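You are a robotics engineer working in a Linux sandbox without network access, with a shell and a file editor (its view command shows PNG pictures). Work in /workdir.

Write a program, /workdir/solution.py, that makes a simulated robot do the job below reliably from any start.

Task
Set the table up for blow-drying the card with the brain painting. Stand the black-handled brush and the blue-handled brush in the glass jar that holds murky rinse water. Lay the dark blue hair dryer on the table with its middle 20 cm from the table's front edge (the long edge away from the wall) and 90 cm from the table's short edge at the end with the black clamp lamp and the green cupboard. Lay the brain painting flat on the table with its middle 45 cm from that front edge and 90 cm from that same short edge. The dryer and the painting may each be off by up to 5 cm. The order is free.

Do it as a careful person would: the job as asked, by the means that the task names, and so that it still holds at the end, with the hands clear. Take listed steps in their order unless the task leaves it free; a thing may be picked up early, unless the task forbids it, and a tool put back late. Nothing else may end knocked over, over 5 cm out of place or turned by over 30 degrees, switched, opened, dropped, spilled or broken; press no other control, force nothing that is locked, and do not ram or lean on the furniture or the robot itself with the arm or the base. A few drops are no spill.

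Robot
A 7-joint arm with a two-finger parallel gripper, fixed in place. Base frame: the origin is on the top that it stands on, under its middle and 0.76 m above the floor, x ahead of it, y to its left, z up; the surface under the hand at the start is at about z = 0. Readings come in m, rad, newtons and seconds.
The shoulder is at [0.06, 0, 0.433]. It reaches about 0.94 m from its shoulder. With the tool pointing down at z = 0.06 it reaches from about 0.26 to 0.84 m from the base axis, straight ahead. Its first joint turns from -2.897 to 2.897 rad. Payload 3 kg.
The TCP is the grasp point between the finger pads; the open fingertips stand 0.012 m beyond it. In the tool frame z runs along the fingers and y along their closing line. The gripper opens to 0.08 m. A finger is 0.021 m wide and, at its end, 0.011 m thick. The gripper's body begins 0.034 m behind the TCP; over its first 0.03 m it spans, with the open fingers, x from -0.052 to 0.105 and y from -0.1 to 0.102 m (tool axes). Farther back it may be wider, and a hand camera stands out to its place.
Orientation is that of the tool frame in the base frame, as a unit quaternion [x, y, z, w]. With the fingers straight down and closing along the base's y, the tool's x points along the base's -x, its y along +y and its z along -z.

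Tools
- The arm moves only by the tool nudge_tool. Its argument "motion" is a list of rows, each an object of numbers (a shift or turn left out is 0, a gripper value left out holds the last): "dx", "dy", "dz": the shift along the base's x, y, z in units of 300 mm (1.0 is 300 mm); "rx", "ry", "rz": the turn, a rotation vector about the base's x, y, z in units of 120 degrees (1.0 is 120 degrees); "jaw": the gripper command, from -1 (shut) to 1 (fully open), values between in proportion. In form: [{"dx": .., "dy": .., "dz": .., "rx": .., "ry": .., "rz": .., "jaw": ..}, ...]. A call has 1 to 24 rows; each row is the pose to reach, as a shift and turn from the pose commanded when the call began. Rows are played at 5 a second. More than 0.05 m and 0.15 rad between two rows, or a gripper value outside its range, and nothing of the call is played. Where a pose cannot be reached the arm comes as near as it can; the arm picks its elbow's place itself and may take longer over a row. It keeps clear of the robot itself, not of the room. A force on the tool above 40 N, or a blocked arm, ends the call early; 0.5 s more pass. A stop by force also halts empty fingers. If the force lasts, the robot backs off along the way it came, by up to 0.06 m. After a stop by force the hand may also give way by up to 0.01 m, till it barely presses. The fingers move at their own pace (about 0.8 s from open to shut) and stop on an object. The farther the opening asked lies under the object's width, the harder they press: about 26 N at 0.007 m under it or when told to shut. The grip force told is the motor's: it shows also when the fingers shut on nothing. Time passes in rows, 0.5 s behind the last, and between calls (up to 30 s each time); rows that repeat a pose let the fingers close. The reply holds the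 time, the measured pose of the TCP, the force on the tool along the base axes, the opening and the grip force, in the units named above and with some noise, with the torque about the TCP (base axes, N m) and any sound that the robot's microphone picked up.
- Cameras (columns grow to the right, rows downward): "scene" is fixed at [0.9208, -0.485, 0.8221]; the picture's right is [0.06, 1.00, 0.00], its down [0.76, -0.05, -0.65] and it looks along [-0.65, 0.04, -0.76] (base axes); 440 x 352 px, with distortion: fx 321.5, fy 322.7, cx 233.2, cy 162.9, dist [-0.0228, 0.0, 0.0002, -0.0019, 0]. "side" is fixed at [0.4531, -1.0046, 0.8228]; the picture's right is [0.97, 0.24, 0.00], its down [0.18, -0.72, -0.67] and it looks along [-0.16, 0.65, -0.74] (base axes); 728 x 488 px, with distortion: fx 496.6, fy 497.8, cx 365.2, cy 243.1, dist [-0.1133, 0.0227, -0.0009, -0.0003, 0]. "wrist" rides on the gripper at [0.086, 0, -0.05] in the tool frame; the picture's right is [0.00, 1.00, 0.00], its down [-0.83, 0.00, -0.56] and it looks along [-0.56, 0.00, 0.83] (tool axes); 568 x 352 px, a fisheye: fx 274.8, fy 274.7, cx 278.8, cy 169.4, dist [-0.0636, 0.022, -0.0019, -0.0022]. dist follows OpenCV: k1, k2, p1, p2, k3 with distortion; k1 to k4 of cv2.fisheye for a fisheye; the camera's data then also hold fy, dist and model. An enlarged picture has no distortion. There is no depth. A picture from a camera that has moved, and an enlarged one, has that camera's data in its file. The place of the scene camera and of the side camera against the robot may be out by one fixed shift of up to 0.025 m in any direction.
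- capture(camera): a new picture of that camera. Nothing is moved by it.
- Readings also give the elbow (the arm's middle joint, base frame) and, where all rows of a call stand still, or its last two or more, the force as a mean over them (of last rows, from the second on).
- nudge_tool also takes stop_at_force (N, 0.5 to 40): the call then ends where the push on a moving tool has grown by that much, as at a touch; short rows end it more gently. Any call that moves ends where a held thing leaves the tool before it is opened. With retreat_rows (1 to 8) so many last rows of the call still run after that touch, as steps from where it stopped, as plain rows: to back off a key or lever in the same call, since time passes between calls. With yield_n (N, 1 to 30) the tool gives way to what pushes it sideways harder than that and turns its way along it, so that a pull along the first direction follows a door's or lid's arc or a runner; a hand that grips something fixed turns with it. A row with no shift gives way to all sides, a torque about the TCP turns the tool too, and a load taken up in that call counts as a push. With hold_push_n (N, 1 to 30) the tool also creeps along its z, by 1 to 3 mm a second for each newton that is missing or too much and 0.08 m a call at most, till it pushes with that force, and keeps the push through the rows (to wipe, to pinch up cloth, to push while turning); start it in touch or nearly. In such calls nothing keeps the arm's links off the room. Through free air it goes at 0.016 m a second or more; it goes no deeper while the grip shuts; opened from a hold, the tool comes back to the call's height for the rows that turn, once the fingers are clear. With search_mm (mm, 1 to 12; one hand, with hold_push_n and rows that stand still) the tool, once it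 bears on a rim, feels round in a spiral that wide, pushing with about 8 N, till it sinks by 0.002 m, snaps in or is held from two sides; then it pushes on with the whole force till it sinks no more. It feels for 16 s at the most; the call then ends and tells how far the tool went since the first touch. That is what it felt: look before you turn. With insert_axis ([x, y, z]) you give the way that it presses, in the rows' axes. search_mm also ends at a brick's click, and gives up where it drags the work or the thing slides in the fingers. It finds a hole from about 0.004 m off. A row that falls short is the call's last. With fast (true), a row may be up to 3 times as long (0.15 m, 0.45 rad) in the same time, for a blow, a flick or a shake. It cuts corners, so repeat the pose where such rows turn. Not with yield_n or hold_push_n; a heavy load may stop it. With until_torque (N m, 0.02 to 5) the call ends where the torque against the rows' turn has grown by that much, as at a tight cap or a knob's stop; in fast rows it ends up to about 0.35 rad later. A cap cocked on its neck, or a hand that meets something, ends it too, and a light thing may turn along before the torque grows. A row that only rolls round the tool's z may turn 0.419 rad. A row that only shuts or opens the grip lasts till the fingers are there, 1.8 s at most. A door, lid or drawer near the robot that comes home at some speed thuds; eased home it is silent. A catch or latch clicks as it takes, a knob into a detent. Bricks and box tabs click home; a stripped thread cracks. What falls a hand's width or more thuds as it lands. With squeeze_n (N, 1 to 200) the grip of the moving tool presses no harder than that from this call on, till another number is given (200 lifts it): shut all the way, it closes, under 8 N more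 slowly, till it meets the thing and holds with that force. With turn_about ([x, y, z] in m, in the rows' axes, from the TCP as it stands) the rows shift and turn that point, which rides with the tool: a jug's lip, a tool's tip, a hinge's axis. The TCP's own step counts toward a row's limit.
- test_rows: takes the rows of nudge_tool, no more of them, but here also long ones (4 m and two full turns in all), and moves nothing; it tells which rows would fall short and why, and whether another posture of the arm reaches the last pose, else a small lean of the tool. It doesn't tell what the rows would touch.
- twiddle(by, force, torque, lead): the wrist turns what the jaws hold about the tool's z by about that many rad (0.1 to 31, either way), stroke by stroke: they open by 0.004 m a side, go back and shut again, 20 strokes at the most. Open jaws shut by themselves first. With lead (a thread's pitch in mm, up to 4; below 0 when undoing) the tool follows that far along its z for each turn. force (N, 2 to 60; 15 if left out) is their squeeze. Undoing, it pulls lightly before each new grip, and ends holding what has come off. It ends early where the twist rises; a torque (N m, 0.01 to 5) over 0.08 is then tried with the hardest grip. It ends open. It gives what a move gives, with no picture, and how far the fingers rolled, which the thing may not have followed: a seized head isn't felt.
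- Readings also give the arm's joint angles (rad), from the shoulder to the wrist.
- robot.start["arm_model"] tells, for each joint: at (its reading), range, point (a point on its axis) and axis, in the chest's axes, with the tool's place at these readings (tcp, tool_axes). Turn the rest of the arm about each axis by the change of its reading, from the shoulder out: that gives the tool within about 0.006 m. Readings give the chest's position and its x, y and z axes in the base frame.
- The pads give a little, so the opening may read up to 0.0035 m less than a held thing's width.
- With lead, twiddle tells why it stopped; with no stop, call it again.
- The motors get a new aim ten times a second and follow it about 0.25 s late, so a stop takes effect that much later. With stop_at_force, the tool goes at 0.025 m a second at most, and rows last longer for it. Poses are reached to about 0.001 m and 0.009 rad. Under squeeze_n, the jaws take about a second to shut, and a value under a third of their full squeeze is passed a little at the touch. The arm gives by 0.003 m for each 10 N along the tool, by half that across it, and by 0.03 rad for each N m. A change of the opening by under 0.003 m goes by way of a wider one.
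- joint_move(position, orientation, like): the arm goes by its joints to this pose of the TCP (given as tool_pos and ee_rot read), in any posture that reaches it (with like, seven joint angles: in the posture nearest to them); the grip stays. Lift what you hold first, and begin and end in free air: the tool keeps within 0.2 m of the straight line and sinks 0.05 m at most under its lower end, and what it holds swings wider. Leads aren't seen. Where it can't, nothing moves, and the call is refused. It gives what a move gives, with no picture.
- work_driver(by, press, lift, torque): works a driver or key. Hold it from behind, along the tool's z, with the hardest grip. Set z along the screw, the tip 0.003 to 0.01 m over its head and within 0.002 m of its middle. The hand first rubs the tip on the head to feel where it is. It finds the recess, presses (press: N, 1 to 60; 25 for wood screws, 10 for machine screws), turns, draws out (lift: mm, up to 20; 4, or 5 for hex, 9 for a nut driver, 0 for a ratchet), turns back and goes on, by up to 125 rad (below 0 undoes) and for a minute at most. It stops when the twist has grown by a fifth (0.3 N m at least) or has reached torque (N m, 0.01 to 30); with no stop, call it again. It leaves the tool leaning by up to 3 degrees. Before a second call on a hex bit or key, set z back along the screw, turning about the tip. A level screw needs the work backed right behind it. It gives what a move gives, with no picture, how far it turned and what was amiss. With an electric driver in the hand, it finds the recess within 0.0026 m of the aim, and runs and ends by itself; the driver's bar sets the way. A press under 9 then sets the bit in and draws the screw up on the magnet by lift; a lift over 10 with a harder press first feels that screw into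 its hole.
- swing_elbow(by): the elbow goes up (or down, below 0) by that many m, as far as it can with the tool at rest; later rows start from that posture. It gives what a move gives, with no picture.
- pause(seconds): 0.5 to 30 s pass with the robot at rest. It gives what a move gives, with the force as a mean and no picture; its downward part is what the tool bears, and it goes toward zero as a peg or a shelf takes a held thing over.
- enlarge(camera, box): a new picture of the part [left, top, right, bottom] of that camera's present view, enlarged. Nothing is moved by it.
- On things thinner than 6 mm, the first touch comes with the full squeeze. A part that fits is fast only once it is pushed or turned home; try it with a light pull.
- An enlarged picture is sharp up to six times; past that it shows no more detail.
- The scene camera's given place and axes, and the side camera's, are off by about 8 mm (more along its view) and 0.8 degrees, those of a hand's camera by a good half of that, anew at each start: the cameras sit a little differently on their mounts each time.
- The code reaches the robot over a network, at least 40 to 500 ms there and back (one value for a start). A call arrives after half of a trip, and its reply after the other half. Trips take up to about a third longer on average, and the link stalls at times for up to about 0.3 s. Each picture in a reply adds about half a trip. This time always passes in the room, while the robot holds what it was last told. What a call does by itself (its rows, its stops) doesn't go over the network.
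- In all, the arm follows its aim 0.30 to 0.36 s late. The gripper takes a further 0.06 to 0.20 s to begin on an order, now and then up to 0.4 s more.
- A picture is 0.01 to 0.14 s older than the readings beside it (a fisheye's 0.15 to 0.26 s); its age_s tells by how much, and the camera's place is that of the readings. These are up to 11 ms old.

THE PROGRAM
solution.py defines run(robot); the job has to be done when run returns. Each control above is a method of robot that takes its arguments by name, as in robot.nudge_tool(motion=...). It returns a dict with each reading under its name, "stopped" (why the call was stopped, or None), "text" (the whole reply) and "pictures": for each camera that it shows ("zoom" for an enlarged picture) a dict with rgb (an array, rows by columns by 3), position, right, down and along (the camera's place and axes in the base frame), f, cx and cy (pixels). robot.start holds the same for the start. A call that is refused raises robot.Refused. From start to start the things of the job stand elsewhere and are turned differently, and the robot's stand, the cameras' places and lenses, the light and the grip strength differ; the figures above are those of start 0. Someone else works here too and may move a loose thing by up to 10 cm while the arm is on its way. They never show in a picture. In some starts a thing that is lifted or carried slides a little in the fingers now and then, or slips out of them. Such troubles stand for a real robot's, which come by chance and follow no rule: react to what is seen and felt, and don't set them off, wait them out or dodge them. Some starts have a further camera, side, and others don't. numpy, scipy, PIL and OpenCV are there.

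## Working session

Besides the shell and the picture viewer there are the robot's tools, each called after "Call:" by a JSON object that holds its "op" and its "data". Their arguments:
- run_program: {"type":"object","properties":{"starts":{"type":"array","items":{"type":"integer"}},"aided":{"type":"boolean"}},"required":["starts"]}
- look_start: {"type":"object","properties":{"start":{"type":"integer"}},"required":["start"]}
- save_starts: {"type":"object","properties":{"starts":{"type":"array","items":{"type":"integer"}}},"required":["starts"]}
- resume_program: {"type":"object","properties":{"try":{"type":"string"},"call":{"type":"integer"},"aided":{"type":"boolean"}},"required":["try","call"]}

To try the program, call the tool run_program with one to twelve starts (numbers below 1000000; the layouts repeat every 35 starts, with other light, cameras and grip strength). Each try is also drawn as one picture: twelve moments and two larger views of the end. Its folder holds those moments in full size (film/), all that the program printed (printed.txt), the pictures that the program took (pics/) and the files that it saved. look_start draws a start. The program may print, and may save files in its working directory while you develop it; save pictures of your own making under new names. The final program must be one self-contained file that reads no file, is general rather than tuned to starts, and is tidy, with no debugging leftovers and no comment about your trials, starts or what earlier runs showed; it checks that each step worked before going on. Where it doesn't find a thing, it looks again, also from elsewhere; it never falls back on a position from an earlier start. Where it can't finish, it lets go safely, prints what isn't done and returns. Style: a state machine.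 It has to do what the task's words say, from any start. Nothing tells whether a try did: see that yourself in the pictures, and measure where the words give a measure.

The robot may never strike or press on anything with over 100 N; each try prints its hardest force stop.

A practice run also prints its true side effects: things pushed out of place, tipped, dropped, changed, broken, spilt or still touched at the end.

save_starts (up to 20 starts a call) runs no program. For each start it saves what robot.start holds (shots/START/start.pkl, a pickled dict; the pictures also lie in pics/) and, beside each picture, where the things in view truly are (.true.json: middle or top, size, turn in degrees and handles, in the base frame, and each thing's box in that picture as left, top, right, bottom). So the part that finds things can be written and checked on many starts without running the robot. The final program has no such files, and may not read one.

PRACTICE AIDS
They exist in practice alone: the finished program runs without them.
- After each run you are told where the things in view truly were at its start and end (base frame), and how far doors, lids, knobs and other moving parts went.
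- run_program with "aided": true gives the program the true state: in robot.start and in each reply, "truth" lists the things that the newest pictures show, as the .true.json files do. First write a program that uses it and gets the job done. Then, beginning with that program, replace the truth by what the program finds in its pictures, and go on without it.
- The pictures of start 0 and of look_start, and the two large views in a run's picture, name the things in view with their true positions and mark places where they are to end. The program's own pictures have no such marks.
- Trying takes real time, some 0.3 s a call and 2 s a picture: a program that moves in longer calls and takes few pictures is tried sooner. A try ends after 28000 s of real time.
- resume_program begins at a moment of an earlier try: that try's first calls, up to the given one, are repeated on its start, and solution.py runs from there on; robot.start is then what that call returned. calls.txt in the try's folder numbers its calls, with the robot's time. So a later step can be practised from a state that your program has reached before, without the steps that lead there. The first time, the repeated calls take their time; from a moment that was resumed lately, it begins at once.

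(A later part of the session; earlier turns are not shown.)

```bash
cd /workdir; sed -n 520,1010p dev/job.py
```

```text
        rotations = tool(yaw, np.arcsin(hold.direction[2]) + lean - np.pi / 2, hold.direction[0] > 0)
        above = jar + aside[:, None] * heading(yaw + np.pi / 2) + 0.135 * UP - rotations @ hold.tip
        inside = above + 0.045 * np.tan(lean)[:, None] * heading(yaw) + (depth - 0.135)[:, None] * UP
        away = inside - 0.09 * rotations[:, :, 2]
        crowding = np.min([gap(placed(hold.spheres(), position, rotations), scene.standing_spheres())
                           for position in np.linspace(above, inside, 6)], 0)
        sight = np.vstack([spheres(spot, spot + 0.3 * unit(camera - spot), 0.0, 12)
                           for spot in jar + np.outer((0.1, 0.16, 0.22), UP)])
        side_on = np.abs(heading(yaw + np.pi / 2) @ unit((camera - jar) * FLAT))
        others = [scene.table.point(DRYER_GOAL), *(seen.place for seen in (scene.dryer, *scene.lying.values()) if seen)]
        overhang = cdist(jar - 0.07 * heading(yaw), others).min(1)
        costs = (3 * np.abs(lean - np.radians(15)) + 20 * np.abs(aside) + 40 * depth + 2 * ramp(crowding, 0.004, -0.006)
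                 + 3 * ramp(hand_gap(above, rotations, HAND, sight), 0.035, 0.0) + 2 * ramp(side_on, 0.75, 0.2)
                 + ramp(overhang, 0.25, 0.1))
        return self.best_path(choices, costs, [above, (above + inside) / 2, inside, away, away + 0.05 * UP],
                              [rotations] * 5, BRUSH_OPENING, scene.obstacles())

    def dryer_grasps(self):
        """Grips on the barrel's waist, as deep as the palm allows: their costs, positions and rotations."""
        seen = self.scene.dryer
        flip, tilt, roll = combinations((0, 1), np.radians([15, 8, 0]), np.radians([0, -12, 12, -24, 24, -34, 34]))
        rotations = tool(seen.yaw, tilt, flip, roll)
        waist = np.tile(seen.place + about_z(seen.yaw) @ DRYER_GRIP, (len(flip), 1))
        back = 0.001 - hand_gap(waist, rotations, HAND, self.scene.dryer_spheres())
        positions = waist - back[:, None] * rotations[:, :, 2]
        fit = (back < 0.007) & (hand_height(positions, rotations, hand_boxes(OPEN)) > 0.003)
        return (3 * np.abs(roll) - tilt)[fit], positions[fit], rotations[fit]

    def dryer_carries(self, hindered, turning):
        """Ways to carry the dryer to its goal, or else aside from the grasps it hinders: costs, and poses along each.

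        Turning points the handle, and with it the cord, away from the card's goal.
        """
        scene, table, seen = self.scene, self.scene.table, self.scene.dryer
        shape = dryer_shape(seen.side)
        spots = [DRYER_GOAL]
        if hindered:
            spots += list(combinations(np.arange(0.6, 1.11, 0.07), np.arange(0.12, 0.45, 0.07), [0.0]).T)
        present = wrap(seen.yaw - table.yaw - seen.side * np.radians(81))
        spot, handle, lift = combinations(
            range(len(spots)), np.radians(np.arange(-180, 46, 15)) if turning else [present], (0.05, 0.13, 0.22))
        turn = handle - present
        end = table.point(np.array(spots)[spot.astype(int)]) - about_z(seen.yaw + turn) @ (seen.side * DRYER_MIDDLE)
        end = end + about_z(seen.yaw + turn) @ DRYER_GRIP * FLAT
        start = seen.place + about_z(seen.yaw) @ DRYER_GRIP * FLAT
        outward = start - self.kinematics.pivots[0] * FLAT
        drawn = start - np.clip(np.linalg.norm(outward) - EASY_REACH, 0.0, 0.06) * unit(outward)
        track = [np.tile(start, (len(end), 1)), *(np.linspace(drawn, end, 7) + lift[:, None] * UP), end]
        turns = np.outer(turn, [0.0, *np.linspace(0, 1, 7), 1.0])
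        places = np.stack(track, 1) - about_z(seen.yaw + turns) @ DRYER_GRIP * FLAT
        bodies = placed(shape, places, about_z(seen.yaw + turns))
        across = table.local(bodies[:, -1, :, :3])[..., 1]
        room = gap(bodies, np.vstack([scene.jar_spheres(), scene.standing_spheres()]))
        free = room[:, 1:].min(1) > np.minimum(0.03, room[:, 0] - 0.005)
        free &= (across.min(1) > 0.05) & (across.max(1) < 0.5) & (gap(bodies[:, -1], scene.flat_spheres()) > 0)
        for grasp in hindered:
            free &= hand_gap(grasp.positions[-1], grasp.rotations[-1], hand_boxes(OPEN), bodies[:, -1]) > 0.04
        costs = (1.2 * (np.abs(handle) - 0.4).clip(0) + 0.3 * np.abs(turn) + 25 * lift + 4 * (spot > 0)
                 + 3 * np.linalg.norm(end - start, axis=1))
        return costs[free], places[free], turns[free]

    def dryer_move(self, hindered, turning):
        """Down to the grip, up and in from the edge of the arm's reach, across, down and away."""
        grasp_costs, grasps, grasp_rotations = self.dryer_grasps()
        carry_costs, places, turns = self.dryer_carries(hindered, turning)
        if not len(grasp_costs) or not len(carry_costs):
            return None
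        grasp, carry = choices = combinations(range(len(grasp_costs)), np.argsort(carry_costs)[:150]).astype(int)
        rotations = list((about_z(turns[carry]) @ grasp_rotations[grasp, None]).swapaxes(0, 1))
        offsets = about_z(turns[carry]) @ (grasps[grasp] - self.scene.dryer.place)[:, None, :, None]
        positions = list((places[carry] + offsets[..., 0]).swapaxes(0, 1))
        hover, away = (positions[k] - 0.16 * rotations[k][:, :, 2] for k in (0, -1))
        return self.best_path(choices, grasp_costs[grasp] + carry_costs[carry], [hover, *positions, away],
                              [rotations[0], *rotations, rotations[-1]], OPEN, self.scene.obstacles(with_dryer=False))

    def card_slide(self):
        """Down onto two opposite corners of the card, across to its goal and up."""
        seen = self.scene.card
        corner, off = choices = combinations(np.radians([45, 135, 225, 315]), np.radians([0, -12, 12]))
        yaw = seen.yaw + corner + off
        start, end = (np.tile(place + 0.014 * UP, (len(yaw), 1))
                      for place in (seen.place, self.scene.table.point(CARD_GOAL)))
        costs = 5 * np.abs(off) + self.snagging(start, tool(yaw), OPEN)
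        positions = [start + 0.14 * UP, *np.linspace(start, end, 4), end + 0.14 * UP]
        return self.best_path(choices, costs, positions, [tool(yaw)] * 6, OPEN, self.scene.obstacles())


class State(Enum):
    FIND_TABLE = auto()
    SURVEY = auto()
    CHOOSE = auto()
    FETCH_BRUSH = auto()
    GRASP_BRUSH = auto()
    AIM_BRUSH = auto()
    SHOW_BRUSH = auto()
    STAND_BRUSH = auto()
    GRASP_DRYER = auto()
    LAY_DRYER = auto()
    SLIDE_CARD = auto()
    RECOVER = auto()
    FINISH = auto()


TABLE_VIEWS = ((0.52, -0.14, 0), (0.52, -0.32, 90), (0.3, -0.4, -90), (0.1, -0.42, -135), (-0.05, -0.42, -90))
SURVEY_SPOTS = (((0.53, 0.15), (0.8, 0.12), (1.05, 0.2), (0.9, 0.46), (0.62, 0.45)),
                ((0.36, 0.12), (0.67, 0.2), (0.93, 0.12), (1.15, 0.4), (0.86, 0.34), (0.76, 0.56), (0.48, 0.4)))
CLEAR_HEIGHT = 0.26
TOLERANCE, LAST_TOLERANCE = 0.025, 0.045
MOST_FAILURES, MOST_CHOICES, MOST_AIMS, MOST_IDLE_SURVEYS = 20, 60, 6, 3


class Job:
    """One method for each state; each returns the next state or raises Failure."""

    def __init__(self, robot):
        self.robot = robot
        self.arm = Arm(robot)
        self.eyes = Eyes(robot, self.arm)
        self.scene = Scene()
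        self.planner = Planner(Kinematics(robot.start), self.arm, self.scene)
        self.direction = self.path = self.dip = self.brush = self.hold = None
        self.table_shots = []
        self.carrying_dryer = self.brush_shown = False
        self.failures = self.choices = self.aims = self.idle_surveys = self.dryer_lays = 0

    def travel(self, path):
        """Go through free air to the start of a path."""
        if path is None:
            raise Failure("the arm finds no pose for the next step")
        postures = self.planner.route(path.joints, self.hold.spheres() if self.hold else NOTHING)
        if len(postures):
            for position, rotation, joints in zip(*self.planner.kinematics.forward(postures)[:2], postures):
                self.arm.swing(position, rotation, joints)
        self.arm.swing(path.positions[0], path.rotations[0], path.joints)

    def face(self, spot, distance=0.37, yaws=CIRCLE, slant=0.0):
        """Point the wrist camera at a spot; False if it cannot be."""
        path = self.planner.viewpoint(spot, distance, yaws, slant)
        if path:
            self.travel(path)
        return bool(path)

    def look_for(self, find, near):
        """Look down on a place and find a thing around it."""
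        if not self.face(near):
            return None
        return find([self.eyes.wrist(), self.eyes.wrist(zoom=True)], (near, 0.0, 0.28, 0.28))

    def hover(self, known, find, symmetry=1, rough=False):
        """Look at a thing from the start of its path and trim the path to it; False if it has been moved.

        The view of a large thing from there is rough: it only tells whether to look again from above.
        """
        def turn(seen):
            return wrap(symmetry * (seen.yaw - known.yaw)) / symmetry

        def unmoved(seen, slack=0.01):
            return seen and np.linalg.norm(seen.place - known.place) < slack and abs(turn(seen)) < 0.12

        self.travel(self.path)
        seen = find([self.eyes.wrist()], (known.place, 0.0, 0.24, 0.24))
        if rough and unmoved(seen, 0.02):
            seen = known
        if not unmoved(seen):
            seen = self.look_for(find, known.place)
            if not seen:
                raise Failure("a thing is no longer where it was seen")
            if not unmoved(seen):
                known.place, known.yaw, known.side = seen.place, seen.yaw, seen.side
                return False
            self.travel(self.path)
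        self.path.positions = seen.place + (self.path.positions - known.place) @ about_z(turn(seen)).T
        self.path.rotations = about_z(turn(seen)) @ self.path.rotations
        known.place, known.yaw = seen.place, seen.yaw
        self.idle_surveys = 0
        return True

    def inspect_jar(self):
        """Look at the jar from three sides to see which brushes stand in it."""
        scene, views, yaws = self.scene, [], CIRCLE
        while len(views) < 3 and self.face(scene.jar.place + 0.1 * UP, 0.3, yaws, np.radians(20)):
            views.append(self.eyes.wrist(zoom=True))
            yaws = yaws[np.abs(wrap(yaws - np.arctan2(*(scene.jar.place - views[-1].place)[1::-1]))) > np.radians(70)]
        if len(views) < 2:
            raise Failure("the jar cannot be looked at")
        scene.jar = find_jar(views, (scene.jar.place, 0.0, 0.16, 0.16)) or scene.jar
        found = {brush: find_standing(views, scene.jar.place, brush) for brush in BRUSHES if brush not in scene.lying}
        scene.standing = {brush: ends for brush, ends in found.items() if ends is not None}

    def head_for_table(self):
        """Find roughly where the table runs, and bring the hand over it, away from the lamps."""
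        pictures = self.robot.start["pictures"]
        self.direction = table_direction([View(pictures["scene"]), View(pictures["wrist"])])
        if self.direction is None:
            self.arm.move(self.arm.position, about_z(np.radians(50)) @ self.arm.rotation)
            self.direction = table_direction([View(pictures["scene"]), self.eyes.wrist()])
        if self.direction is None:
            raise Failure("the hair dryer is not in sight")
        radius = np.linalg.norm(self.arm.position * FLAT)
        if wrap(np.arctan2(*self.arm.position[1::-1]) - self.direction) > np.radians(-10):
            self.arm.move(radius * heading(self.direction - np.radians(10)) + self.arm.position[2] * UP)

    def find_table(self):
        """Calibrate the cameras on the table's stains, and find its front edge and the short edge by the robot."""
        if self.direction is None:
            self.head_for_table()
        ahead = about_z(self.direction)
        for x, y, yaw in TABLE_VIEWS:
            spot = ahead @ [x, y, 0] + min(self.failures, 2) * self.planner.random.uniform(-0.04, 0.04, 3) * FLAT
            if self.face(spot, 0.45, self.direction + np.radians([yaw, yaw - 15, yaw + 15])):
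                self.table_shots.append(self.eyes.shoot())
        self.eyes.wrist_error = np.zeros(6)
        error = camera_error([self.eyes.develop(shot) for shot in self.table_shots], ahead @ [0.4, -0.2, 0])
        if error is None:
            raise Failure("the wrist camera's views of the table do not agree")
        self.eyes.wrist_error = error
        views = [self.eyes.develop(shot) for shot in self.table_shots]
        front = find_edge(views, (ahead @ [0.35, -0.42, 0], self.direction, 0.35, 0.25), np.radians(span(25, 0.5)))
        if not front:
            raise Failure("the table's front edge is not in sight")
        along, across = heading(front.yaw), heading(front.yaw + np.pi / 2)
        foot = (front.place @ across) * across
        for back, inward, yaw in ((0.15, 0.05, 180), (0.1, 0.1, 135)):
            if self.face(foot - back * along + inward * across, 0.42, front.yaw + np.radians([yaw, yaw + 20]), 0.3):
                views.append(self.eyes.wrist())
        short = find_edge(views, (foot - 0.25 * along + 0.1 * across, front.yaw - np.pi / 2, 0.09, 0.3), np.zeros(1))
        if not short:
            raise Failure("the table's short edge is not in sight")
        self.scene.table = Table(foot + (short.place @ along) * along, front.yaw)
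        error = camera_error([self.eyes.overview()], self.scene.table.point([0.7, 0.25, 0]), views)
        if error is not None:
            self.eyes.scene_error = error
        return State.SURVEY

    def survey(self):
        """Look the table over and find everything anew; repeated surveys look from other places."""
        scene, wide, close = self.scene, [], []
        for spot in SURVEY_SPOTS[self.idle_surveys % 2]:
            if self.face(scene.table.point([*spot, 0])):
                wide.append(self.eyes.wrist())
                close.append(self.eyes.wrist(zoom=True))
        area = (scene.table.point([0.78, 0.35, 0]), scene.table.yaw, 0.52, 0.37)
        scene.dryer, scene.card, scene.jar = (find(wide + close, area) for find in (find_dryer, find_card, find_jar))
        if scene.dryer:
            scene.dryer = self.look_for(find_dryer, scene.dryer.place) or scene.dryer
        if scene.jar:
            self.inspect_jar()
        for view in close:
            view.hide_spheres(np.vstack([scene.dryer_spheres(), scene.standing_spheres()]))
        before_palette = (scene.table.point([0.78, 0.3, 0]), scene.table.yaw, 0.52, 0.33)
        found = {brush: find_brush(close, before_palette, brush) for brush in BRUSHES if brush not in scene.standing}
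        scene.lying = {brush: seen for brush, seen in found.items() if seen}
        cord = np.pad(find_cord(close, area), ((0, 0), (0, 1)))
        scene.cord = cord[gap(cord[:, None], scene.lying_spheres(scene.lying, 0.012)) > 0]
        self.idle_surveys += 1
        return State.CHOOSE

    def choose(self):
        """The brushes come first, as the dryer might cover them; the card comes last, as the cord might drag it."""
        scene, planner = self.scene, self.planner
        self.choices += 1
        if not scene.remaining(TOLERANCE):
            return State.FINISH if self.idle_surveys else State.SURVEY
        if self.choices > MOST_CHOICES:
            return State.FINISH
        if not (scene.jar and scene.dryer) and self.idle_surveys < 2:
            return State.SURVEY
        lying = list(scene.lying) if scene.jar else []
        at_cord = [brush for brush in lying if scene.touches_cord(brush)]
        clear = [brush for brush in lying if brush not in at_cord]
        for plan, state, brushes in ((planner.brush_grasp, State.GRASP_BRUSH, clear),
                                     (planner.brush_fetch, State.FETCH_BRUSH, lying),
                                     (planner.brush_grasp, State.GRASP_BRUSH, at_cord)):
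            for self.brush in brushes:
                self.path = plan(self.brush)
                if self.path:
                    return state
        if len(scene.lying) + len(scene.standing) < len(BRUSHES) and self.idle_surveys < 2:
            return State.SURVEY
        hindered = list(filter(None, (planner.brush_grasp(brush, with_dryer=False) for brush in lying)))
        if scene.dryer and (hindered or not scene.dryer_is_placed(TOLERANCE)):
            sprung_back = self.dryer_lays >= 2 and scene.dryer_is_placed(0.12) and not hindered
            self.path = planner.dryer_move(hindered, turning=not sprung_back)
            if self.path:
                return State.GRASP_DRYER
        if scene.card and not scene.card_is_placed(TOLERANCE):
            self.path = planner.card_slide()
            if self.path:
                return State.SLIDE_CARD
        return State.SURVEY if self.idle_surveys < MOST_IDLE_SURVEYS else State.FINISH

    def fetch_brush(self):
        """Draw a brush along the table, out from under the cord or into reach; a grip that leans far only cages it."""
        arm, path, seen = self.arm, self.path, self.scene.lying[self.brush]
        if not self.hover(seen, partial(find_brush, brush=self.brush)):
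            return State.CHOOSE
        _, _, _, roll, along = path.choice
        arm.move(path.positions[1], path.rotations[1])
        for opening in FETCH_OPENINGS:
            arm.grip(opening)
            arm.touch_down(pinching(seen.place + along * heading(seen.yaw), arm.rotation, opening))
            arm.move(arm.position + 0.001 * UP)
        if abs(roll) < PINCH_ROLL:
            arm.grip(0.003)
            arm.move(arm.position + 0.003 * UP)
        arm.move(arm.position + path.positions[4] - path.positions[2], step=0.008)
        arm.grip(FETCH_OPENINGS[1])
        arm.move(path.positions[5], step=0.015)
        arm.grip(OPEN)
        self.survey()
        if np.linalg.norm(self.scene.lying.get(self.brush, seen).place - seen.place) < 0.015:
            raise Failure(f"the {self.brush.name} has not come along")
        return State.CHOOSE

    def grasp_brush(self):
        arm, brush, path, seen = self.arm, self.brush, self.path, self.scene.lying[self.brush]
        if not self.hover(seen, partial(find_brush, brush=brush)):
            return State.CHOOSE
        arm.move(path.positions[1], path.rotations[1])
        arm.grip(BRUSH_OPENING)
        arm.touch_down(path.positions[-1])
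        arm.grip(0.0)
        if not 0.0015 < arm.opening < 0.009:
            raise Failure(f"the fingers have not closed on the {brush.name}")
        _, _, skew, reach = path.choice
        self.hold = Hold(brush, brush.length - reach, heading(seen.yaw + skew) @ arm.rotation)
        self.aims, self.brush_shown = 0, False
        del self.scene.lying[brush]
        arm.move(path.positions[1], step=0.02)
        return State.AIM_BRUSH

    def watch(self, spot):
        """The scene camera's view of a spot on the table and of the hand above it."""
        return self.eyes.scene(spot + self.arm.position[2] / 2 * UP, 0.2)

    def bring_brush_over(self, spot):
        self.dip = self.planner.insertion(self.hold, spot, self.eyes.overview().place)
        self.travel(self.dip)
        if self.arm.opening < 0.0015:
            raise Failure(f"the {self.brush.name} has slipped out")
        return self.watch(spot)

    def moved_jar(self, view):
        """Where a view shows the jar, if that is not its known place."""
        known = self.scene.jar.place
        seen = find_jar([view], (known, 0.0, 0.16, 0.16), doubt=0.35)
        return seen if seen and np.linalg.norm(seen.place - known) > 0.008 else None

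    def hold_in(self, view):
        """The hold that a view shows, which is the known one unless the brush has slid; None if it is not made out."""
        arm, hold = self.arm, self.hold
        view.hide_spheres(COLUMN)
        axes = np.array([hold.direction, np.cross([0.0, 1.0, 0.0], hold.direction)])
        found = find_held(view, arm.position + arm.rotation @ PINCH, axes @ arm.rotation.T, hold.brush, hold.ahead)
        if not found:
            return None
        swing, ahead = found
        slid = abs(swing) > 0.07 or abs(ahead - hold.ahead) > 0.018
        return Hold(hold.brush, ahead, heading(swing)[:2] @ axes) if slid else hold

    def aim_brush(self):
        """Hold the brush over the jar; aim anew if the jar has been moved or the brush has slid in the fingers."""
        scene, planned = self.scene, self.hold
        self.aims += 1
        if self.aims > MOST_AIMS:
            raise Failure(f"the {self.brush.name} cannot be lined up with the jar")
        view = self.bring_brush_over(scene.jar.place)
        moved, hold = self.moved_jar(view), self.hold_in(view)
        if moved:
            scene.standing = {brush: ends + moved.place - scene.jar.place for brush, ends in scene.standing.items()}
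            scene.jar = moved
        self.hold = hold or planned
        if moved or self.hold is not planned:
            return State.AIM_BRUSH
        return State.STAND_BRUSH if hold or self.brush_shown else State.SHOW_BRUSH

    def show_brush(self):
        """Look at the held brush farther along the table, against another background."""
        hold = self.hold_in(self.bring_brush_over(self.scene.jar.place + 0.2 * heading(self.scene.table.yaw)))
        if not hold:
            raise Failure(f"the {self.brush.name} is not seen in the fingers")
        self.hold, self.brush_shown = hold, True
        return State.AIM_BRUSH

    def has_missed_jar(self):
        view = self.watch(self.scene.jar.place)
        if self.moved_jar(view):
            return True
        tip = self.arm.position + self.arm.rotation @ (self.hold_in(view) or self.hold).tip
        return np.linalg.norm((tip - self.scene.jar.place) * FLAT) > JAR_RADIUS + 0.015

    def stand_brush(self):
        arm, dip = self.arm, self.dip
        arm.feel(dip.positions[2], 3, 0.02)
        if self.aims < MOST_AIMS - 1 and self.has_missed_jar():
            arm.move(dip.positions[0], step=0.015)
            return State.AIM_BRUSH
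        arm.grip(BRUSH_OPENING)
        self.hold = None
        arm.move(dip.positions[3], step=0.015)
        arm.move(dip.positions[4])
        arm.grip(OPEN)
        self.inspect_jar()
        if self.brush not in self.scene.standing:
            raise Failure(f"the {self.brush.name} is not seen standing in the jar")
        return State.CHOOSE

    def grasp_dryer(self):
        arm, path = self.arm, self.path
        if not self.hover(self.scene.dryer, find_dryer, rough=True):
            return State.CHOOSE
        arm.move(path.positions[0], path.rotations[0])
        arm.feel(path.positions[1], 5, 0.008)
        arm.grip(0.0)
        if not 0.05 < arm.opening < 0.075:
            raise Failure("the fingers have not closed on the dryer's waist")
        self.carrying_dryer = True
        arm.move(path.positions[2], step=0.012)
        return State.LAY_DRYER

    def lay_dryer(self):
        arm, path = self.arm, self.path
        for position, rotation in zip(path.positions[4:-2:2], path.rotations[4:-2:2]):
            arm.move(position, rotation, step=0.02)
        self.set_dryer_down()
        arm.move(path.positions[-1])
        self.dryer_lays += 1
        return State.SURVEY

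    def set_dryer_down(self):
        self.arm.feel(self.arm.position * FLAT + (self.path.positions[1, 2] - 0.003) * UP, 7, 0.04)
        self.arm.grip(OPEN)
        self.carrying_dryer = False

    def slide_card(self):
        arm, path, goal = self.arm, self.path, self.scene.table.point(CARD_GOAL)
        if not self.hover(self.scene.card, find_card, symmetry=4):
            return State.CHOOSE
        arm.move(path.positions[0], path.rotations[0])
        arm.touch_down(path.positions[1])
        arm.move(goal + arm.position[2] * UP, step=0.008, hold_push_n=5)
        arm.move(arm.position + 0.14 * UP)
        self.scene.card = find_card([self.eyes.wrist()], (goal, 0.0, 0.24, 0.24))
        if not self.scene.card_is_placed(TOLERANCE):
            raise Failure("the card has not come along to its place")
        return State.CHOOSE

    def let_go(self):
        """Set down what the hand holds, and lift the open hand clear."""
        arm = self.arm
        try:
            if self.carrying_dryer and arm.opening > 0.02:
                self.set_dryer_down()
            elif self.hold and arm.opening > 0.0015:
                arm.move(arm.position * FLAT + max(arm.position[2], CLEAR_HEIGHT) * UP, step=0.015)
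                self.travel(self.path)
                arm.move(self.path.positions[1])
                arm.feel(self.path.positions[-1], 4, 0.02)
        finally:
            self.hold, self.carrying_dryer = None, False
            arm.grip(BRUSH_OPENING if arm.opening < BRUSH_OPENING + 0.005 else OPEN)
            if arm.position[2] < 0.2:
                arm.play(arm.position - 0.08 * arm.rotation[:, 2], arm.rotation, 0.015)
                arm.play(arm.position * FLAT + CLEAR_HEIGHT * UP, arm.rotation, 0.02)
            arm.grip(OPEN)

    def recover(self):
        self.let_go()
        if self.failures >= MOST_FAILURES:
            return State.FINISH
        return State.SURVEY if self.scene.table else State.FIND_TABLE

    def step(self, state):
        try:
            return getattr(self, state.name.lower())()
        except (Failure, self.robot.Refused) as failure:
            print(f"{state.name}: {failure}")
            self.failures += 1
            self.planner.variety = min(0.4 * self.failures, 1.5)
            return State.RECOVER if self.failures <= MOST_FAILURES + 1 else State.FINISH


def run(robot):
    job = Job(robot)
    state = State.FIND_TABLE
    while state is not State.FINISH:
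        state = job.step(state)
    remaining = job.scene.remaining(LAST_TOLERANCE)
    print("Not done: " + "; ".join(remaining) if remaining else "Done.")
```

```bash
cd /workdir; cat dev/sight.py
```

```text
"""Sets the table up for blow-drying the brain painting.

A state machine finds the table's edges, surveys the table with the wrist camera, stands the two brushes in the jar,
lays the hair dryer at its place and slides the painting to its place. Each step is checked, and the job ends with a
survey that sees everything done.
"""
import itertools
from dataclasses import dataclass, replace
from enum import Enum, auto
from functools import partial

import cv2
import numpy as np
from scipy.optimize import least_squares
from scipy.spatial.distance import cdist
from scipy.spatial.transform import Rotation

UP = np.array([0.0, 0.0, 1.0])
FLAT = np.array([1.0, 1.0, 0.0])
CIRCLE = np.radians(np.arange(0, 360, 15))
WOOD = np.array([125.0, 95.0, 71.0])
UNSEEN = -1000.0


def heading(angle):
    return np.stack([np.cos(angle), np.sin(angle), np.zeros_like(angle, float)], -1)


def about_z(angle):
    ahead = heading(angle)
    return np.stack([ahead, np.cross(UP, ahead), np.broadcast_to(UP, ahead.shape)], -1)


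def unit(vector):
    return vector / np.linalg.norm(vector, axis=-1, keepdims=True)


def wrap(angle):
    return (angle + np.pi) % (2 * np.pi) - np.pi


def span(half, step):
    return np.arange(-round(half / step), round(half / step) + 1) * step


def plane(centre, yaw, half_length, half_width, step):
    """Points of a level grid: columns run along the yaw, rows across it."""
    return (centre + span(half_length, step)[None, :, None] * heading(yaw)
            + span(half_width, step)[:, None, None] * heading(yaw + np.pi / 2))


class View:
    """A picture, balanced on the colour of the wood, and the camera that took it."""

    def __init__(self, picture, error=np.zeros(6)):
        """The error of the camera's pose is a shift and a turn in its own axes."""
        self.lens = picture
        axes = np.array([picture[key] for key in ("right", "down", "along")], float)
        self.place = picture["position"] + error[:3] @ axes
        self.axes = Rotation.from_rotvec(error[3:]).as_matrix() @ axes
        rgb = picture["rgb"].astype(np.float32)
        red, green, blue = np.moveaxis(rgb, -1, 0)
        wood = (red > 1.1 * green) & (green > 1.1 * blue) & (red > 50)
        gain = WOOD / np.median(rgb[wood], 0) if wood.mean() > 0.1 else 1.0
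        self.rgb = (rgb * gain).astype(np.float32)

    def hide(self, points, limit=1.3):
        """Blank out the convex hull of the points."""
        pixels = self.pixels(points, limit)
        if (pixels != UNSEEN).all():
            cv2.fillConvexPoly(self.rgb, cv2.convexHull(pixels.astype(np.int32)), (np.nan,) * 3)

    def hide_own_hand(self, position, rotation, opening):
        outline = np.array([(x, opening / 2 + y, z) for x in (-0.013, 0.013) for y, z in (
            (-0.003, 0.015), (0.014, 0.015), (-0.003, -0.04), (0.03, -0.014), (0.04, -0.04))])
        palm = np.array([(x, y, z) for x in (-0.02, 0.02) for y in (0.0, 0.05, 0.11) for z in (-0.032, -0.06)])
        for part, side in itertools.product((outline, palm), (1, -1)):
            self.hide(position + (part * [1, side, 1]) @ rotation.T, limit=np.pi)

    def hide_spheres(self, spheres):
        for centre, radius in zip(spheres[:, :3], spheres[:, 3]):
            ray = unit(centre - self.place)
            across = unit(np.cross(ray, self.axes[0]))
            self.hide(centre + radius * heading(CIRCLE) @ [across, np.cross(ray, across), ray])

    def pixels(self, points, limit=1.0):
        x, y, z = np.moveaxis((points - self.place) @ self.axes.T, -1, 0)
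        lens, k = self.lens, self.lens.get("dist")
        radius = np.hypot(x, y) + 1e-9
        angle = np.arctan2(radius, z)
        if lens.get("model") == "fisheye":
            square = angle ** 2
            scale = angle * (1 + square * (k[0] + square * (k[1] + square * (k[2] + square * k[3])))) / radius
            a, b = x * scale, y * scale
        else:
            a, b = x / np.maximum(z, 0.01), y / np.maximum(z, 0.01)
            if k is not None:
                square = np.minimum(a * a + b * b, 2.0)
                scale = 1 + square * (k[0] + square * (k[1] + square * k[4]))
                a, b = (a * scale + 2 * k[2] * a * b + k[3] * (square + 2 * a * a),
                        b * scale + 2 * k[3] * a * b + k[2] * (square + 2 * b * b))
        pixels = np.stack([lens["cx"] + lens["f"] * a, lens["cy"] + lens.get("fy", lens["f"]) * b], -1)
        pixels[angle > limit] = UNSEEN
        return pixels.astype(np.float32)

    def sample(self, image, points):
        """The values of an image, laid over the picture, at a table of points; NaN where they are not in it."""
        return cv2.remap(image, self.pixels(points), None, cv2.INTER_LINEAR, borderValue=(np.nan,) * 3)

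    def colours(self, points):
        return self.sample(self.rgb, points)


def shade(colours):
    """Logarithmic brightness, zero for bare wood."""
    return np.log((colours.mean(-1) + 15) / (WOOD.mean() + 15)).astype(np.float32)


def smooth(image, sigma):
    """Gaussian blur that leaves out, and keeps, the unseen pixels."""
    seen = np.isfinite(image).astype(np.float32)
    blurred = cv2.GaussianBlur(np.nan_to_num(image), (0, 0), sigma) / (cv2.GaussianBlur(seen, (0, 0), sigma) + 1e-6)
    return np.where(seen > 0, blurred, np.nan).astype(np.float32)


def camera_error(views, centre, trusted=()):
    """The error of pose, common to the views, that best makes the table's stains coincide in all and trusted ones."""
    step, half = 0.002, 0.45
    grid = plane(centre, 0.0, half, half, step)
    everyone = [*views, *trusted]
    maps = [shade(view.colours(grid)) for view in everyone]
    inside = [cv2.erode(np.isfinite(image).astype(np.uint8), np.ones((25, 25))) for image in maps]
    maps = [np.nan_to_num(128 + 400 * (smooth(image, 1) - smooth(image, 6)), nan=128).clip(0, 255).astype(np.uint8)
            for image in maps]
    matches = []
    for a, b in itertools.combinations(range(len(everyone)), 2):
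        marks = cv2.goodFeaturesToTrack(maps[a], 150, 0.02, 10, mask=inside[a] & inside[b])
        if a >= len(views) or marks is None:
            continue
        found, tracked, residue = cv2.calcOpticalFlowPyrLK(maps[a], maps[b], marks, None, winSize=(21, 21), maxLevel=3)
        good = (tracked[:, 0] > 0) & (residue[:, 0] < 13) & (np.linalg.norm(found - marks, axis=-1)[:, 0] < 30)
        matches += [((a, b), np.column_stack([pair * step, [0, 0]])) for pair in np.hstack([marks, found])[good]]
    if len(matches) < 60:
        return None
    seen_by, stains = (np.array(column) for column in zip(*matches))
    places, axes = (np.array([getattr(view, name) for view in everyone])[seen_by] for name in ("place", "axes"))
    rays = np.einsum("npij,npj->npi", axes, grid[0, 0] + stains - places)
    suspect = seen_by[..., None] < len(views)

    def gaps(error):
        origin = places + suspect * (error[:3] @ axes)
        turned = np.where(suspect, rays @ Rotation.from_rotvec(error[3:]).as_matrix(), rays)
        ray = np.einsum("npi,npij->npj", turned, axes)
        hit = origin - ray * (origin[..., 2:] / ray[..., 2:])
        return np.append((hit[:, 0] - hit[:, 1])[:, :2], 0.1 * error)

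    fit = least_squares(gaps, np.zeros(6))
    for scale in (0.01, 0.003, 0.001):
        fit = least_squares(gaps, fit.x, loss="cauchy", f_scale=scale)
    return fit.x if np.median(np.abs(fit.fun)) < 0.001 else None


def ramp(value, zero, one):
    return np.clip((value - zero) / (one - zero), 0.0, 1.0)


def average(values, axis=-1, unseen=0.0):
    """Mean of the seen values; `unseen` where there are none."""
    seen = np.isfinite(values).sum(axis)
    return np.where(seen > 0, np.nansum(values, axis) / np.maximum(seen, 1), unseen)


class Chart:
    """Values laid out on a level grid."""

    def __init__(self, area, height, step):
        centre, self.yaw, half_length, half_width = area
        self.step = step
        self.grid = plane(centre * FLAT + height * UP, self.yaw, half_length, half_width, step)
        self.map = np.full(self.grid.shape[:2], np.nan, np.float32)

    def paint(self, views, feature):
        """Fill the chart with a feature of the views' colours; near and steep views count most."""
        total, weights = 0.0, 0.0
        for view in views:
            values = feature(view.colours(self.grid))
            rays = view.place - self.grid
            detail = view.lens["f"] * rays[..., 2] ** 2 / np.linalg.norm(rays, axis=-1) ** 3
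            weight = np.isfinite(values) * detail ** 2
            total, weights = total + weight * np.nan_to_num(values), weights + weight
        self.map[weights > 0] = (total / (weights + 1e-9))[weights > 0]
        return self

    def under(self, poses, x, y, unseen=0.0):
        """The values at the points (x, y) of a thing's own frame, for each of its poses (x, y, yaw)."""
        origin = (poses[:, :2] - self.grid[0, 0, :2]) @ about_z(self.yaw)[:2, :2]
        turn = np.exp(1j * (poses[:, 2:] - self.yaw))
        at = ((origin[:, :1] + 1j * origin[:, 1:] + turn * (x + 1j * y)) / self.step).astype(np.complex64)
        values = cv2.remap(self.map, at.real.copy(), at.imag.copy(), cv2.INTER_LINEAR, borderValue=np.nan)
        return np.where(np.isnan(values), np.float32(unseen), values)

    def ridge(self, poses, x):
        """How far the values on a thing's axis stand out from those a brush's width to either side."""
        left, right = (self.under(poses, x, side) for side in (-0.008, 0.008))
        return self.under(poses, x, 0.0) - 0.7 * np.maximum(left, right) - 0.3 * np.minimum(left, right)


@dataclass
class Sighting:
    place: np.ndarray
    yaw: float
    score: float
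    side: int = 1


def best_fit(score, trials, steps):
    """The best of the trials, refined on ever finer grids, and its score."""
    scores = np.concatenate([score(trials[i:i + 8000]) for i in range(0, len(trials), 8000)])
    best = trials[np.argsort(-scores)[:20]]
    steps = np.array(list(itertools.product((0, -1, 1), repeat=len(steps)))) * steps
    for scale in (1, 1, 0.5, 0.5, 0.25, 0.25, 0.12):
        trials = best[:, None] + scale * steps
        scores = score(trials.reshape(-1, best.shape[1])).reshape(len(best), -1)
        best = trials[np.arange(len(best)), scores.argmax(1)]
    return best[scores.max(1).argmax()], scores.max()


def best_pose(score, seeds, yaws, shift, turn, least):
    """The pose on the table that scores best, if it scores at least so much."""
    if not len(seeds):
        return None
    poses = np.column_stack([np.repeat(seeds, len(yaws), 0), np.tile(yaws, len(seeds))])
    (x, y, yaw), best = best_fit(score, poses, (shift, shift, turn))
    return Sighting(np.array([x, y, 0.0]), wrap(yaw), best) if best >= least else None


@dataclass(frozen=True)
class Brush:
    """A brush's ends are measured towards its bristles, from a point of its handle just behind the ferrule."""
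    name: str
    butt: float
    tip: float
    blue: bool

    @property
    def length(self):
        return self.tip - self.butt

    def resembles(self, tint):
        return ramp(tint, 0.1, 0.5) if self.blue else ramp(tint, 0.5, 0.15)


BRUSHES = (Brush("blue-handled brush", -0.099, 0.069, True), Brush("black-handled brush", -0.129, 0.063, False))
FERRULE = (0.015, 0.049)
BARREL_X = np.array([-0.113, -0.08, -0.05, -0.03, -0.01, 0.01, 0.03, 0.08, 0.105, 0.12])
BARREL_RADIUS = np.array([0.019, 0.0225, 0.026, 0.03, 0.036, 0.0405, 0.043, 0.045, 0.043, 0.03])
BARREL_HEIGHT = 0.0445
DRYER_HANDLE = np.array([[0.047, -0.03, -0.004], [0.068, -0.145, -0.03]])
JAR_RADIUS, JAR_MOUTH, JAR_HEIGHT, WATER_HEIGHT = 0.04, 0.035, 0.105, 0.057
CARD_SIDE = 0.10


def lacquer(colours):
    """Black or navy lacquer, with its lettering and highlights rubbed out; shadows on the wood stay brown."""
    plain = cv2.morphologyEx(np.nan_to_num(colours, nan=255.0), cv2.MORPH_OPEN, np.ones((5, 5)))
    red, blue = plain[..., 0], plain[..., 2]
    return ramp(red + 2.2 * np.maximum(red - blue, 0), 115, 65) + 0 * colours[..., 0]


def navy(colours):
    red, green, blue = np.moveaxis(colours, -1, 0)
    return ramp(blue - np.maximum(red, green), 3, 14)


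def metal(colours):
    red, _, blue = np.moveaxis(colours, -1, 0)
    return ramp(blue, 72, 115) * ramp(np.abs(red - blue - 12), 40, 25)


def murk(colours):
    red, green, blue = np.moveaxis(colours + 1, -1, 0)
    return ramp(red / green, 1.29, 1.22) * ramp(green / blue, 1.0, 1.06)


def hair(colours):
    """Bristles are dark, or have taken the colour of the rinse water."""
    _, green, blue = np.moveaxis(colours, -1, 0)
    return np.maximum(ramp(green, 85, 50), murk(colours) * ramp(blue / (green + 1), 0.9, 0.82))


def find_brush(views, area, brush):
    """A dark handle of the brush's colour, a bright ferrule and bristles in one line; unlike the cord, it ends."""
    dark, blue, bright, hairy = (Chart(area, 0.004, 0.00125).paint(views, feature)
                                 for feature in (lacquer, navy, metal, hair))
    shaft = np.linspace(brush.butt + 0.008, FERRULE[0] - 0.003, 16)
    lettering = (shaft > -0.06) & (shaft < -0.01)
    arc = np.exp(1j * np.linspace(-1.1, 1.1, 9))

    def match(poses):
        handle = dark.ridge(poses, shaft)
        handle[:, lettering] = np.maximum(handle[:, lettering], bright.ridge(poses, shaft[lettering]))
        whole = dark.under(poses, shaft[~lettering], 0.0).mean(1)
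        ferrule = bright.ridge(poses, np.linspace(FERRULE[0] + 0.002, FERRULE[1] - 0.002, 6)).mean(1)
        bristles = hairy.under(poses, np.linspace(FERRULE[1] + 0.004, brush.tip - 0.006, 2), 0.0).mean(1)
        beyond = np.min([np.ptp(dark.under(poses, brush.butt - reach * arc.real, reach * arc.imag), 1)
                         for reach in (0.01, 0.018, 0.026)], 0)
        colour = brush.resembles(blue.under(poses, shaft[2:], 0.0).mean(1))
        return (colour * whole * handle.mean(1).clip(0) ** 0.8 * ferrule.clip(0) ** 0.5 * (0.5 + 0.5 * bristles)
                * (1 - (0.2 if brush.blue else 0.6) * ramp(beyond, 0.25, 0.6)))

    lines = (dark.map - smooth(dark.map, 5) > 0.2) & (dark.map > 0.6)
    seeds = dark.grid[::3, ::3, :2][lines[::3, ::3]]
    return best_pose(match, seeds, np.radians(np.arange(0, 360, 4)), 0.002, 0.03, least=0.42)


def find_cord(views, area):
    """Points along the long, thin, black things on the table."""
    dark = Chart(area, 0.005, 0.002).paint(views, lambda colours: ramp(colours.max(-1), 75, 45))
    disc = cv2.getStructuringElement(cv2.MORPH_ELLIPSE, (9, 9))
    thin = cv2.morphologyEx(np.nan_to_num(dark.map), cv2.MORPH_TOPHAT, disc)
    ends = np.round(9 * heading(CIRCLE[:12])[:, :2]).astype(int)
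    strokes = [cv2.line(np.zeros((19, 19), np.uint8), (9 + end).tolist(), (9 - end).tolist(), 1) for end in ends]
    lines = np.max([cv2.morphologyEx(thin, cv2.MORPH_OPEN, stroke) for stroke in strokes], 0) > 0.45
    _, labels, boxes, _ = cv2.connectedComponentsWithStats(cv2.dilate(lines.astype(np.uint8), np.ones((3, 3))))
    lines &= np.hypot(boxes[:, 2], boxes[:, 3])[labels] * dark.step > 0.075
    return dark.grid[::2, ::2][lines[::2, ::2]]


def on_and_beside(view, image, rows):
    """An image's values at straight rows of points in space, and a brush's width to their sides."""
    across = 0.007 * unit(np.cross(rows[:, -1] - rows[:, 0], rows[:, 0] - view.place))[:, None]
    left, middle, right = (view.sample(image, rows + side * across) for side in (-1, 0, 1))
    return middle, 0.7 * np.fmax(left, right) + 0.3 * np.fmin(left, right)


def find_held(view, grip, axes, brush, ahead):
    """How far a held brush has swung from the first axis towards the second, and how far its tip is from the grip.

    Where the handle is in front of something dark, only its hue, the ferrule and the bristles tell.
    """
    dark, blue, bright = lacquer(view.rgb), navy(view.rgb), metal(view.rgb)
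    x = np.arange(brush.butt - 0.026, brush.tip - 0.003, 0.004)
    handle, ferrule, bristles = (np.digitize(x, (brush.butt, *FERRULE)) == part for part in (1, 2, 3))

    def match(trials):
        swing, offset, slide = trials.T
        along = (x - brush.tip + ahead + slide[:, None])[..., None] * (heading(swing)[:, None, :2] @ axes)
        rows = grip + offset[:, None, None] * axes[1] + along
        on, beside = on_and_beside(view, dark, rows)
        hue, shine = (np.subtract(*on_and_beside(view, image, rows)).clip(0) for image in (blue, bright))
        line = on - beside
        evidence = np.select([handle, ferrule, bristles],
                             [np.fmax(line, hue * brush.blue) + on - 1, shine - line.clip(0), line.clip(0)],
                             default=-line.clip(0))
        oddness = 0.1 * np.abs(swing) + 0.1 * (offset / 0.006) ** 2 + np.abs(slide)
        return np.nansum(evidence, 1) / handle.sum() - oddness

    trials = itertools.product(span(1.2, 0.03), span(0.006, 0.003), np.arange(0.02, brush.length, 0.008) - ahead)
    (swing, _, slide), score = best_fit(match, np.array(list(trials)), (0.015, 0.0015, 0.004))
    return (swing, ahead + slide) if score > 0.2 else None


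def find_standing(views, jar, brush):
    """The ends of a handle of the brush's colour that all views show rising out of the jar."""
    maps = [(view, lacquer(view.rgb), cv2.dilate(np.nan_to_num(navy(view.rgb)), np.ones((3, 3)))) for view in views]

    def axis(trials):
        foot = jar + np.column_stack([trials[:, :2], np.full(len(trials), 0.008)])
        return foot, unit(jar + np.column_stack([trials[:, 2:], np.full(len(trials), JAR_HEIGHT)]) - foot)

    def match(trials):
        foot, direction = axis(trials)
        handles = foot[:, None] + np.linspace(0.08, brush.length - 0.01, 12)[:, None] * direction[:, None]
        on, beside = np.stack([average(np.array(on_and_beside(view, dark, handles))) for view, dark, _ in maps], 1)
        tint = np.median([average(view.sample(blue, handles)) for view, _, blue in maps], 0)
        inside = np.linalg.norm(trials.reshape(-1, 2, 2), axis=-1).max(1) < JAR_MOUTH
        return inside * on.min(0) ** 2 * (on - beside).mean(0) * brush.resembles(tint)

    feet, mouths = (plane(0.0, 0.0, JAR_MOUTH, JAR_MOUTH, step)[..., :2].reshape(-1, 2) for step in (0.011, 0.003))
    trials = np.hstack([np.repeat(feet, len(mouths), 0), np.tile(mouths, (len(feet), 1))])
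    best, score = best_fit(match, trials, (0.006, 0.006, 0.002, 0.002))
    (foot,), (direction,) = axis(best[None])
    return np.array([foot, foot + brush.length * direction]) if score > 0.2 else None


def find_dryer(views, area):
    """The middle of the dryer's barrel, its yaw from nozzle to rear, and the side that its handle is on."""
    def plastic(colours):
        red, _, blue = np.moveaxis(smooth(colours, 0.6), -1, 0)
        return ramp(red, 100, 60) * ramp(blue - 0.75 * red, -2, 2)

    dark = Chart(area, BARREL_HEIGHT, 0.002).paint(views, plastic)
    x = np.linspace(-0.11, 0.10, 15)
    radius = np.interp(x, BARREL_X, BARREL_RADIUS)
    grip = DRYER_HANDLE[0] + np.linspace(0.3, 0.95, 6)[:, None] * (DRYER_HANDLE[1] - DRYER_HANDLE[0])

    def outline(margin, side):
        ends = np.array([-0.012, 0.0, 0.012])
        return (np.concatenate([x, x, grip[:, 0] - 0.015 - margin, grip[:, 0] + 0.015 + margin,
                                [BARREL_X[0] - margin] * 3, [BARREL_X[-1] + margin] * 3]),
                np.concatenate([radius + margin, -radius - margin, side * grip[:, 1], side * grip[:, 1], ends, ends]))

    def match(poses, side):
        inside = sum(dark.under(poses, *outline(-margin, side), unseen=0.3) for margin in (0.003, 0.011))
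        outside = sum(dark.under(poses, *outline(margin, side), unseen=0.3) for margin in (0.003, 0.011))
        return (inside - outside).mean(1) / 2

    seeds = dark.grid[::3, ::3, :2][smooth(dark.map, 8)[::3, ::3] > 0.85]
    yaws = np.radians(np.arange(0, 360, 8))
    found = {side: best_pose(partial(match, side=side), seeds, yaws, 0.004, 0.06, least=0.45) for side in (1, -1)}
    return max((replace(sighting, side=side) for side, sighting in found.items() if sighting),
               key=lambda sighting: sighting.score, default=None)


def find_jar(views, area, doubt=0.0):
    """A thin dark rim above opaque olive water, which may glare; with some doubt if it is off the area's middle."""
    def thin_line(colours):
        level = shade(colours)
        closed = cv2.morphologyEx(np.nan_to_num(level), cv2.MORPH_CLOSE, np.ones((5, 5)))
        return ramp(closed - level, 0.03, 0.3)

    def murk_or_glare(colours):
        return np.maximum(murk(colours), ramp(colours.min(-1), 190, 220))

    rim = Chart(area, JAR_HEIGHT, 0.0015).paint(views, thin_line)
    surface = Chart(area, WATER_HEIGHT, 0.003).paint(views, murk_or_glare)
    bottom = Chart(area, 0.015, 0.003).paint(views, murk)
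    ring = np.exp(2j * np.pi * np.arange(36) / 36)

    def circle(chart, poses, radius):
        values = chart.under(poses, radius * ring.real, radius * ring.imag, np.nan)
        return np.nansum(values, 1) / np.maximum(np.isfinite(values).sum(1), 0.7 * len(ring))

    def match(poses):
        within, on, beyond = (circle(rim, poses, JAR_MOUTH + offset) for offset in (-0.005, 0.0, 0.005))
        top, base = (circle(chart, poses, 0.012) + circle(chart, poses, 0.024) for chart in (surface, bottom))
        trust = 1 - doubt * ramp(np.linalg.norm(poses[:, :2] - area[0][:2], axis=1), 0.01, 0.02)
        return trust * (on - (within + beyond) / 2).clip(0) * ramp(top, 0.0, 1.2) * ramp(base, -0.2, 1.0)

    return best_pose(match, surface.grid[..., :2][smooth(surface.map, 5) > 0.4], np.zeros(1), 0.0015, 0.0, least=0.3)


def find_card(views, area):
    """The beige square with a line drawing in its middle."""
    def beige(colours):
        red, green, blue = np.moveaxis(cv2.dilate(np.nan_to_num(colours), np.ones((3, 3))) + 1, -1, 0)
        return ramp(green, 125, 155) * ramp(red / blue, 1.1, 1.2) * ramp(red / green, 1.02, 1.07) + 0 * colours[..., 0]

    paper = Chart(area, 0.001, 0.002).paint(views, beige)
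    along = np.linspace(-1, 1, 8, endpoint=False)
    square = np.concatenate([(along + 1j) * 1j ** k for k in range(4)])

    def border(poses, half):
        return paper.under(poses, half * square.real, half * square.imag).mean(1)

    def match(poses):
        inside = np.mean([border(poses, half) for half in (0.015, 0.03, 0.042, CARD_SIDE / 2 - 0.002)], 0)
        return inside - (border(poses, CARD_SIDE / 2 + 0.004) + border(poses, CARD_SIDE / 2 + 0.01)) / 2

    seeds = paper.grid[::2, ::2, :2][smooth(paper.map, 10)[::2, ::2] > 0.3]
    return best_pose(match, seeds, np.radians(np.arange(0, 90, 6)), 0.003, 0.05, least=0.4)


def table_direction(views):
    """The direction from the robot's foot to the dryer, the one large navy thing; roughly along the table."""
    grid = plane(BARREL_HEIGHT * UP, 0.0, 1.15, 1.15, 0.006)
    votes = 0.0
    for view in views:
        red, green, blue = np.moveaxis(view.colours(grid), -1, 0)
        dark_blue = (blue > 1.4 * np.maximum(red, green) + 2) & (blue < 80)
        votes += cv2.GaussianBlur(dark_blue.astype(np.float32), (0, 0), 6)
    votes[np.linalg.norm(grid * FLAT, axis=-1) < 0.33] = 0
    x, y, _ = grid.reshape(-1, 3)[votes.argmax()]
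    return np.arctan2(y, x) if votes.max() > 0.1 else None


def find_edge(views, area, turns):
    """The table's edge that runs along the area, with the table to its left.

    On the table all views show the same texture at the same place; beyond the edge, where the floor lies deeper,
    they differ.
    """
    centre, yaw, half_length, half_width = area
    alike, border = (Chart((centre, yaw, half_length + 0.1, half_width + 0.15), 0.0, 0.002) for _ in range(2))
    tones = [np.log(smooth(view.colours(alike.grid), 1.0) + 15) for view in views]
    grain = np.array([np.tanh((tone - smooth(tone, 4)).mean(-1) / 0.03) for tone in tones])
    count, power = np.isfinite(grain).sum(0), np.nansum(grain ** 2, 0)
    shared, total = (cv2.GaussianBlur(image.astype(np.float32), (0, 0), 2)
                     for image in (np.nansum(grain, 0) ** 2 - power, (count - 1) * power))
    steps = np.array([ramp(np.linalg.norm(np.gradient(tone, axis=0), axis=-1), 0.0, 0.04) for tone in tones])
    alike.map[count >= 2] = (shared / (total + 1e-3))[count >= 2]
    border.map[count >= 2] = np.exp(average(np.log(steps + 0.05), 0))[count >= 2]
    along = span(half_length, 0.01)
    x, depth = (axis.ravel() for axis in np.meshgrid(along, np.arange(0.008, 0.06, 0.01)))

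    def match(poses):
        sides = np.nan_to_num(alike.under(poses, x, depth, np.nan) - alike.under(poses, x, -depth, np.nan)).mean(1)
        return sides * border.under(poses, along, 0.0).mean(1)

    seeds = (centre + span(half_width, 0.002)[:, None] * heading(yaw + np.pi / 2))[:, :2]
    return best_pose(match, seeds, yaw + turns, 0.001, 0.003 * (len(turns) > 1), least=0.2)
```

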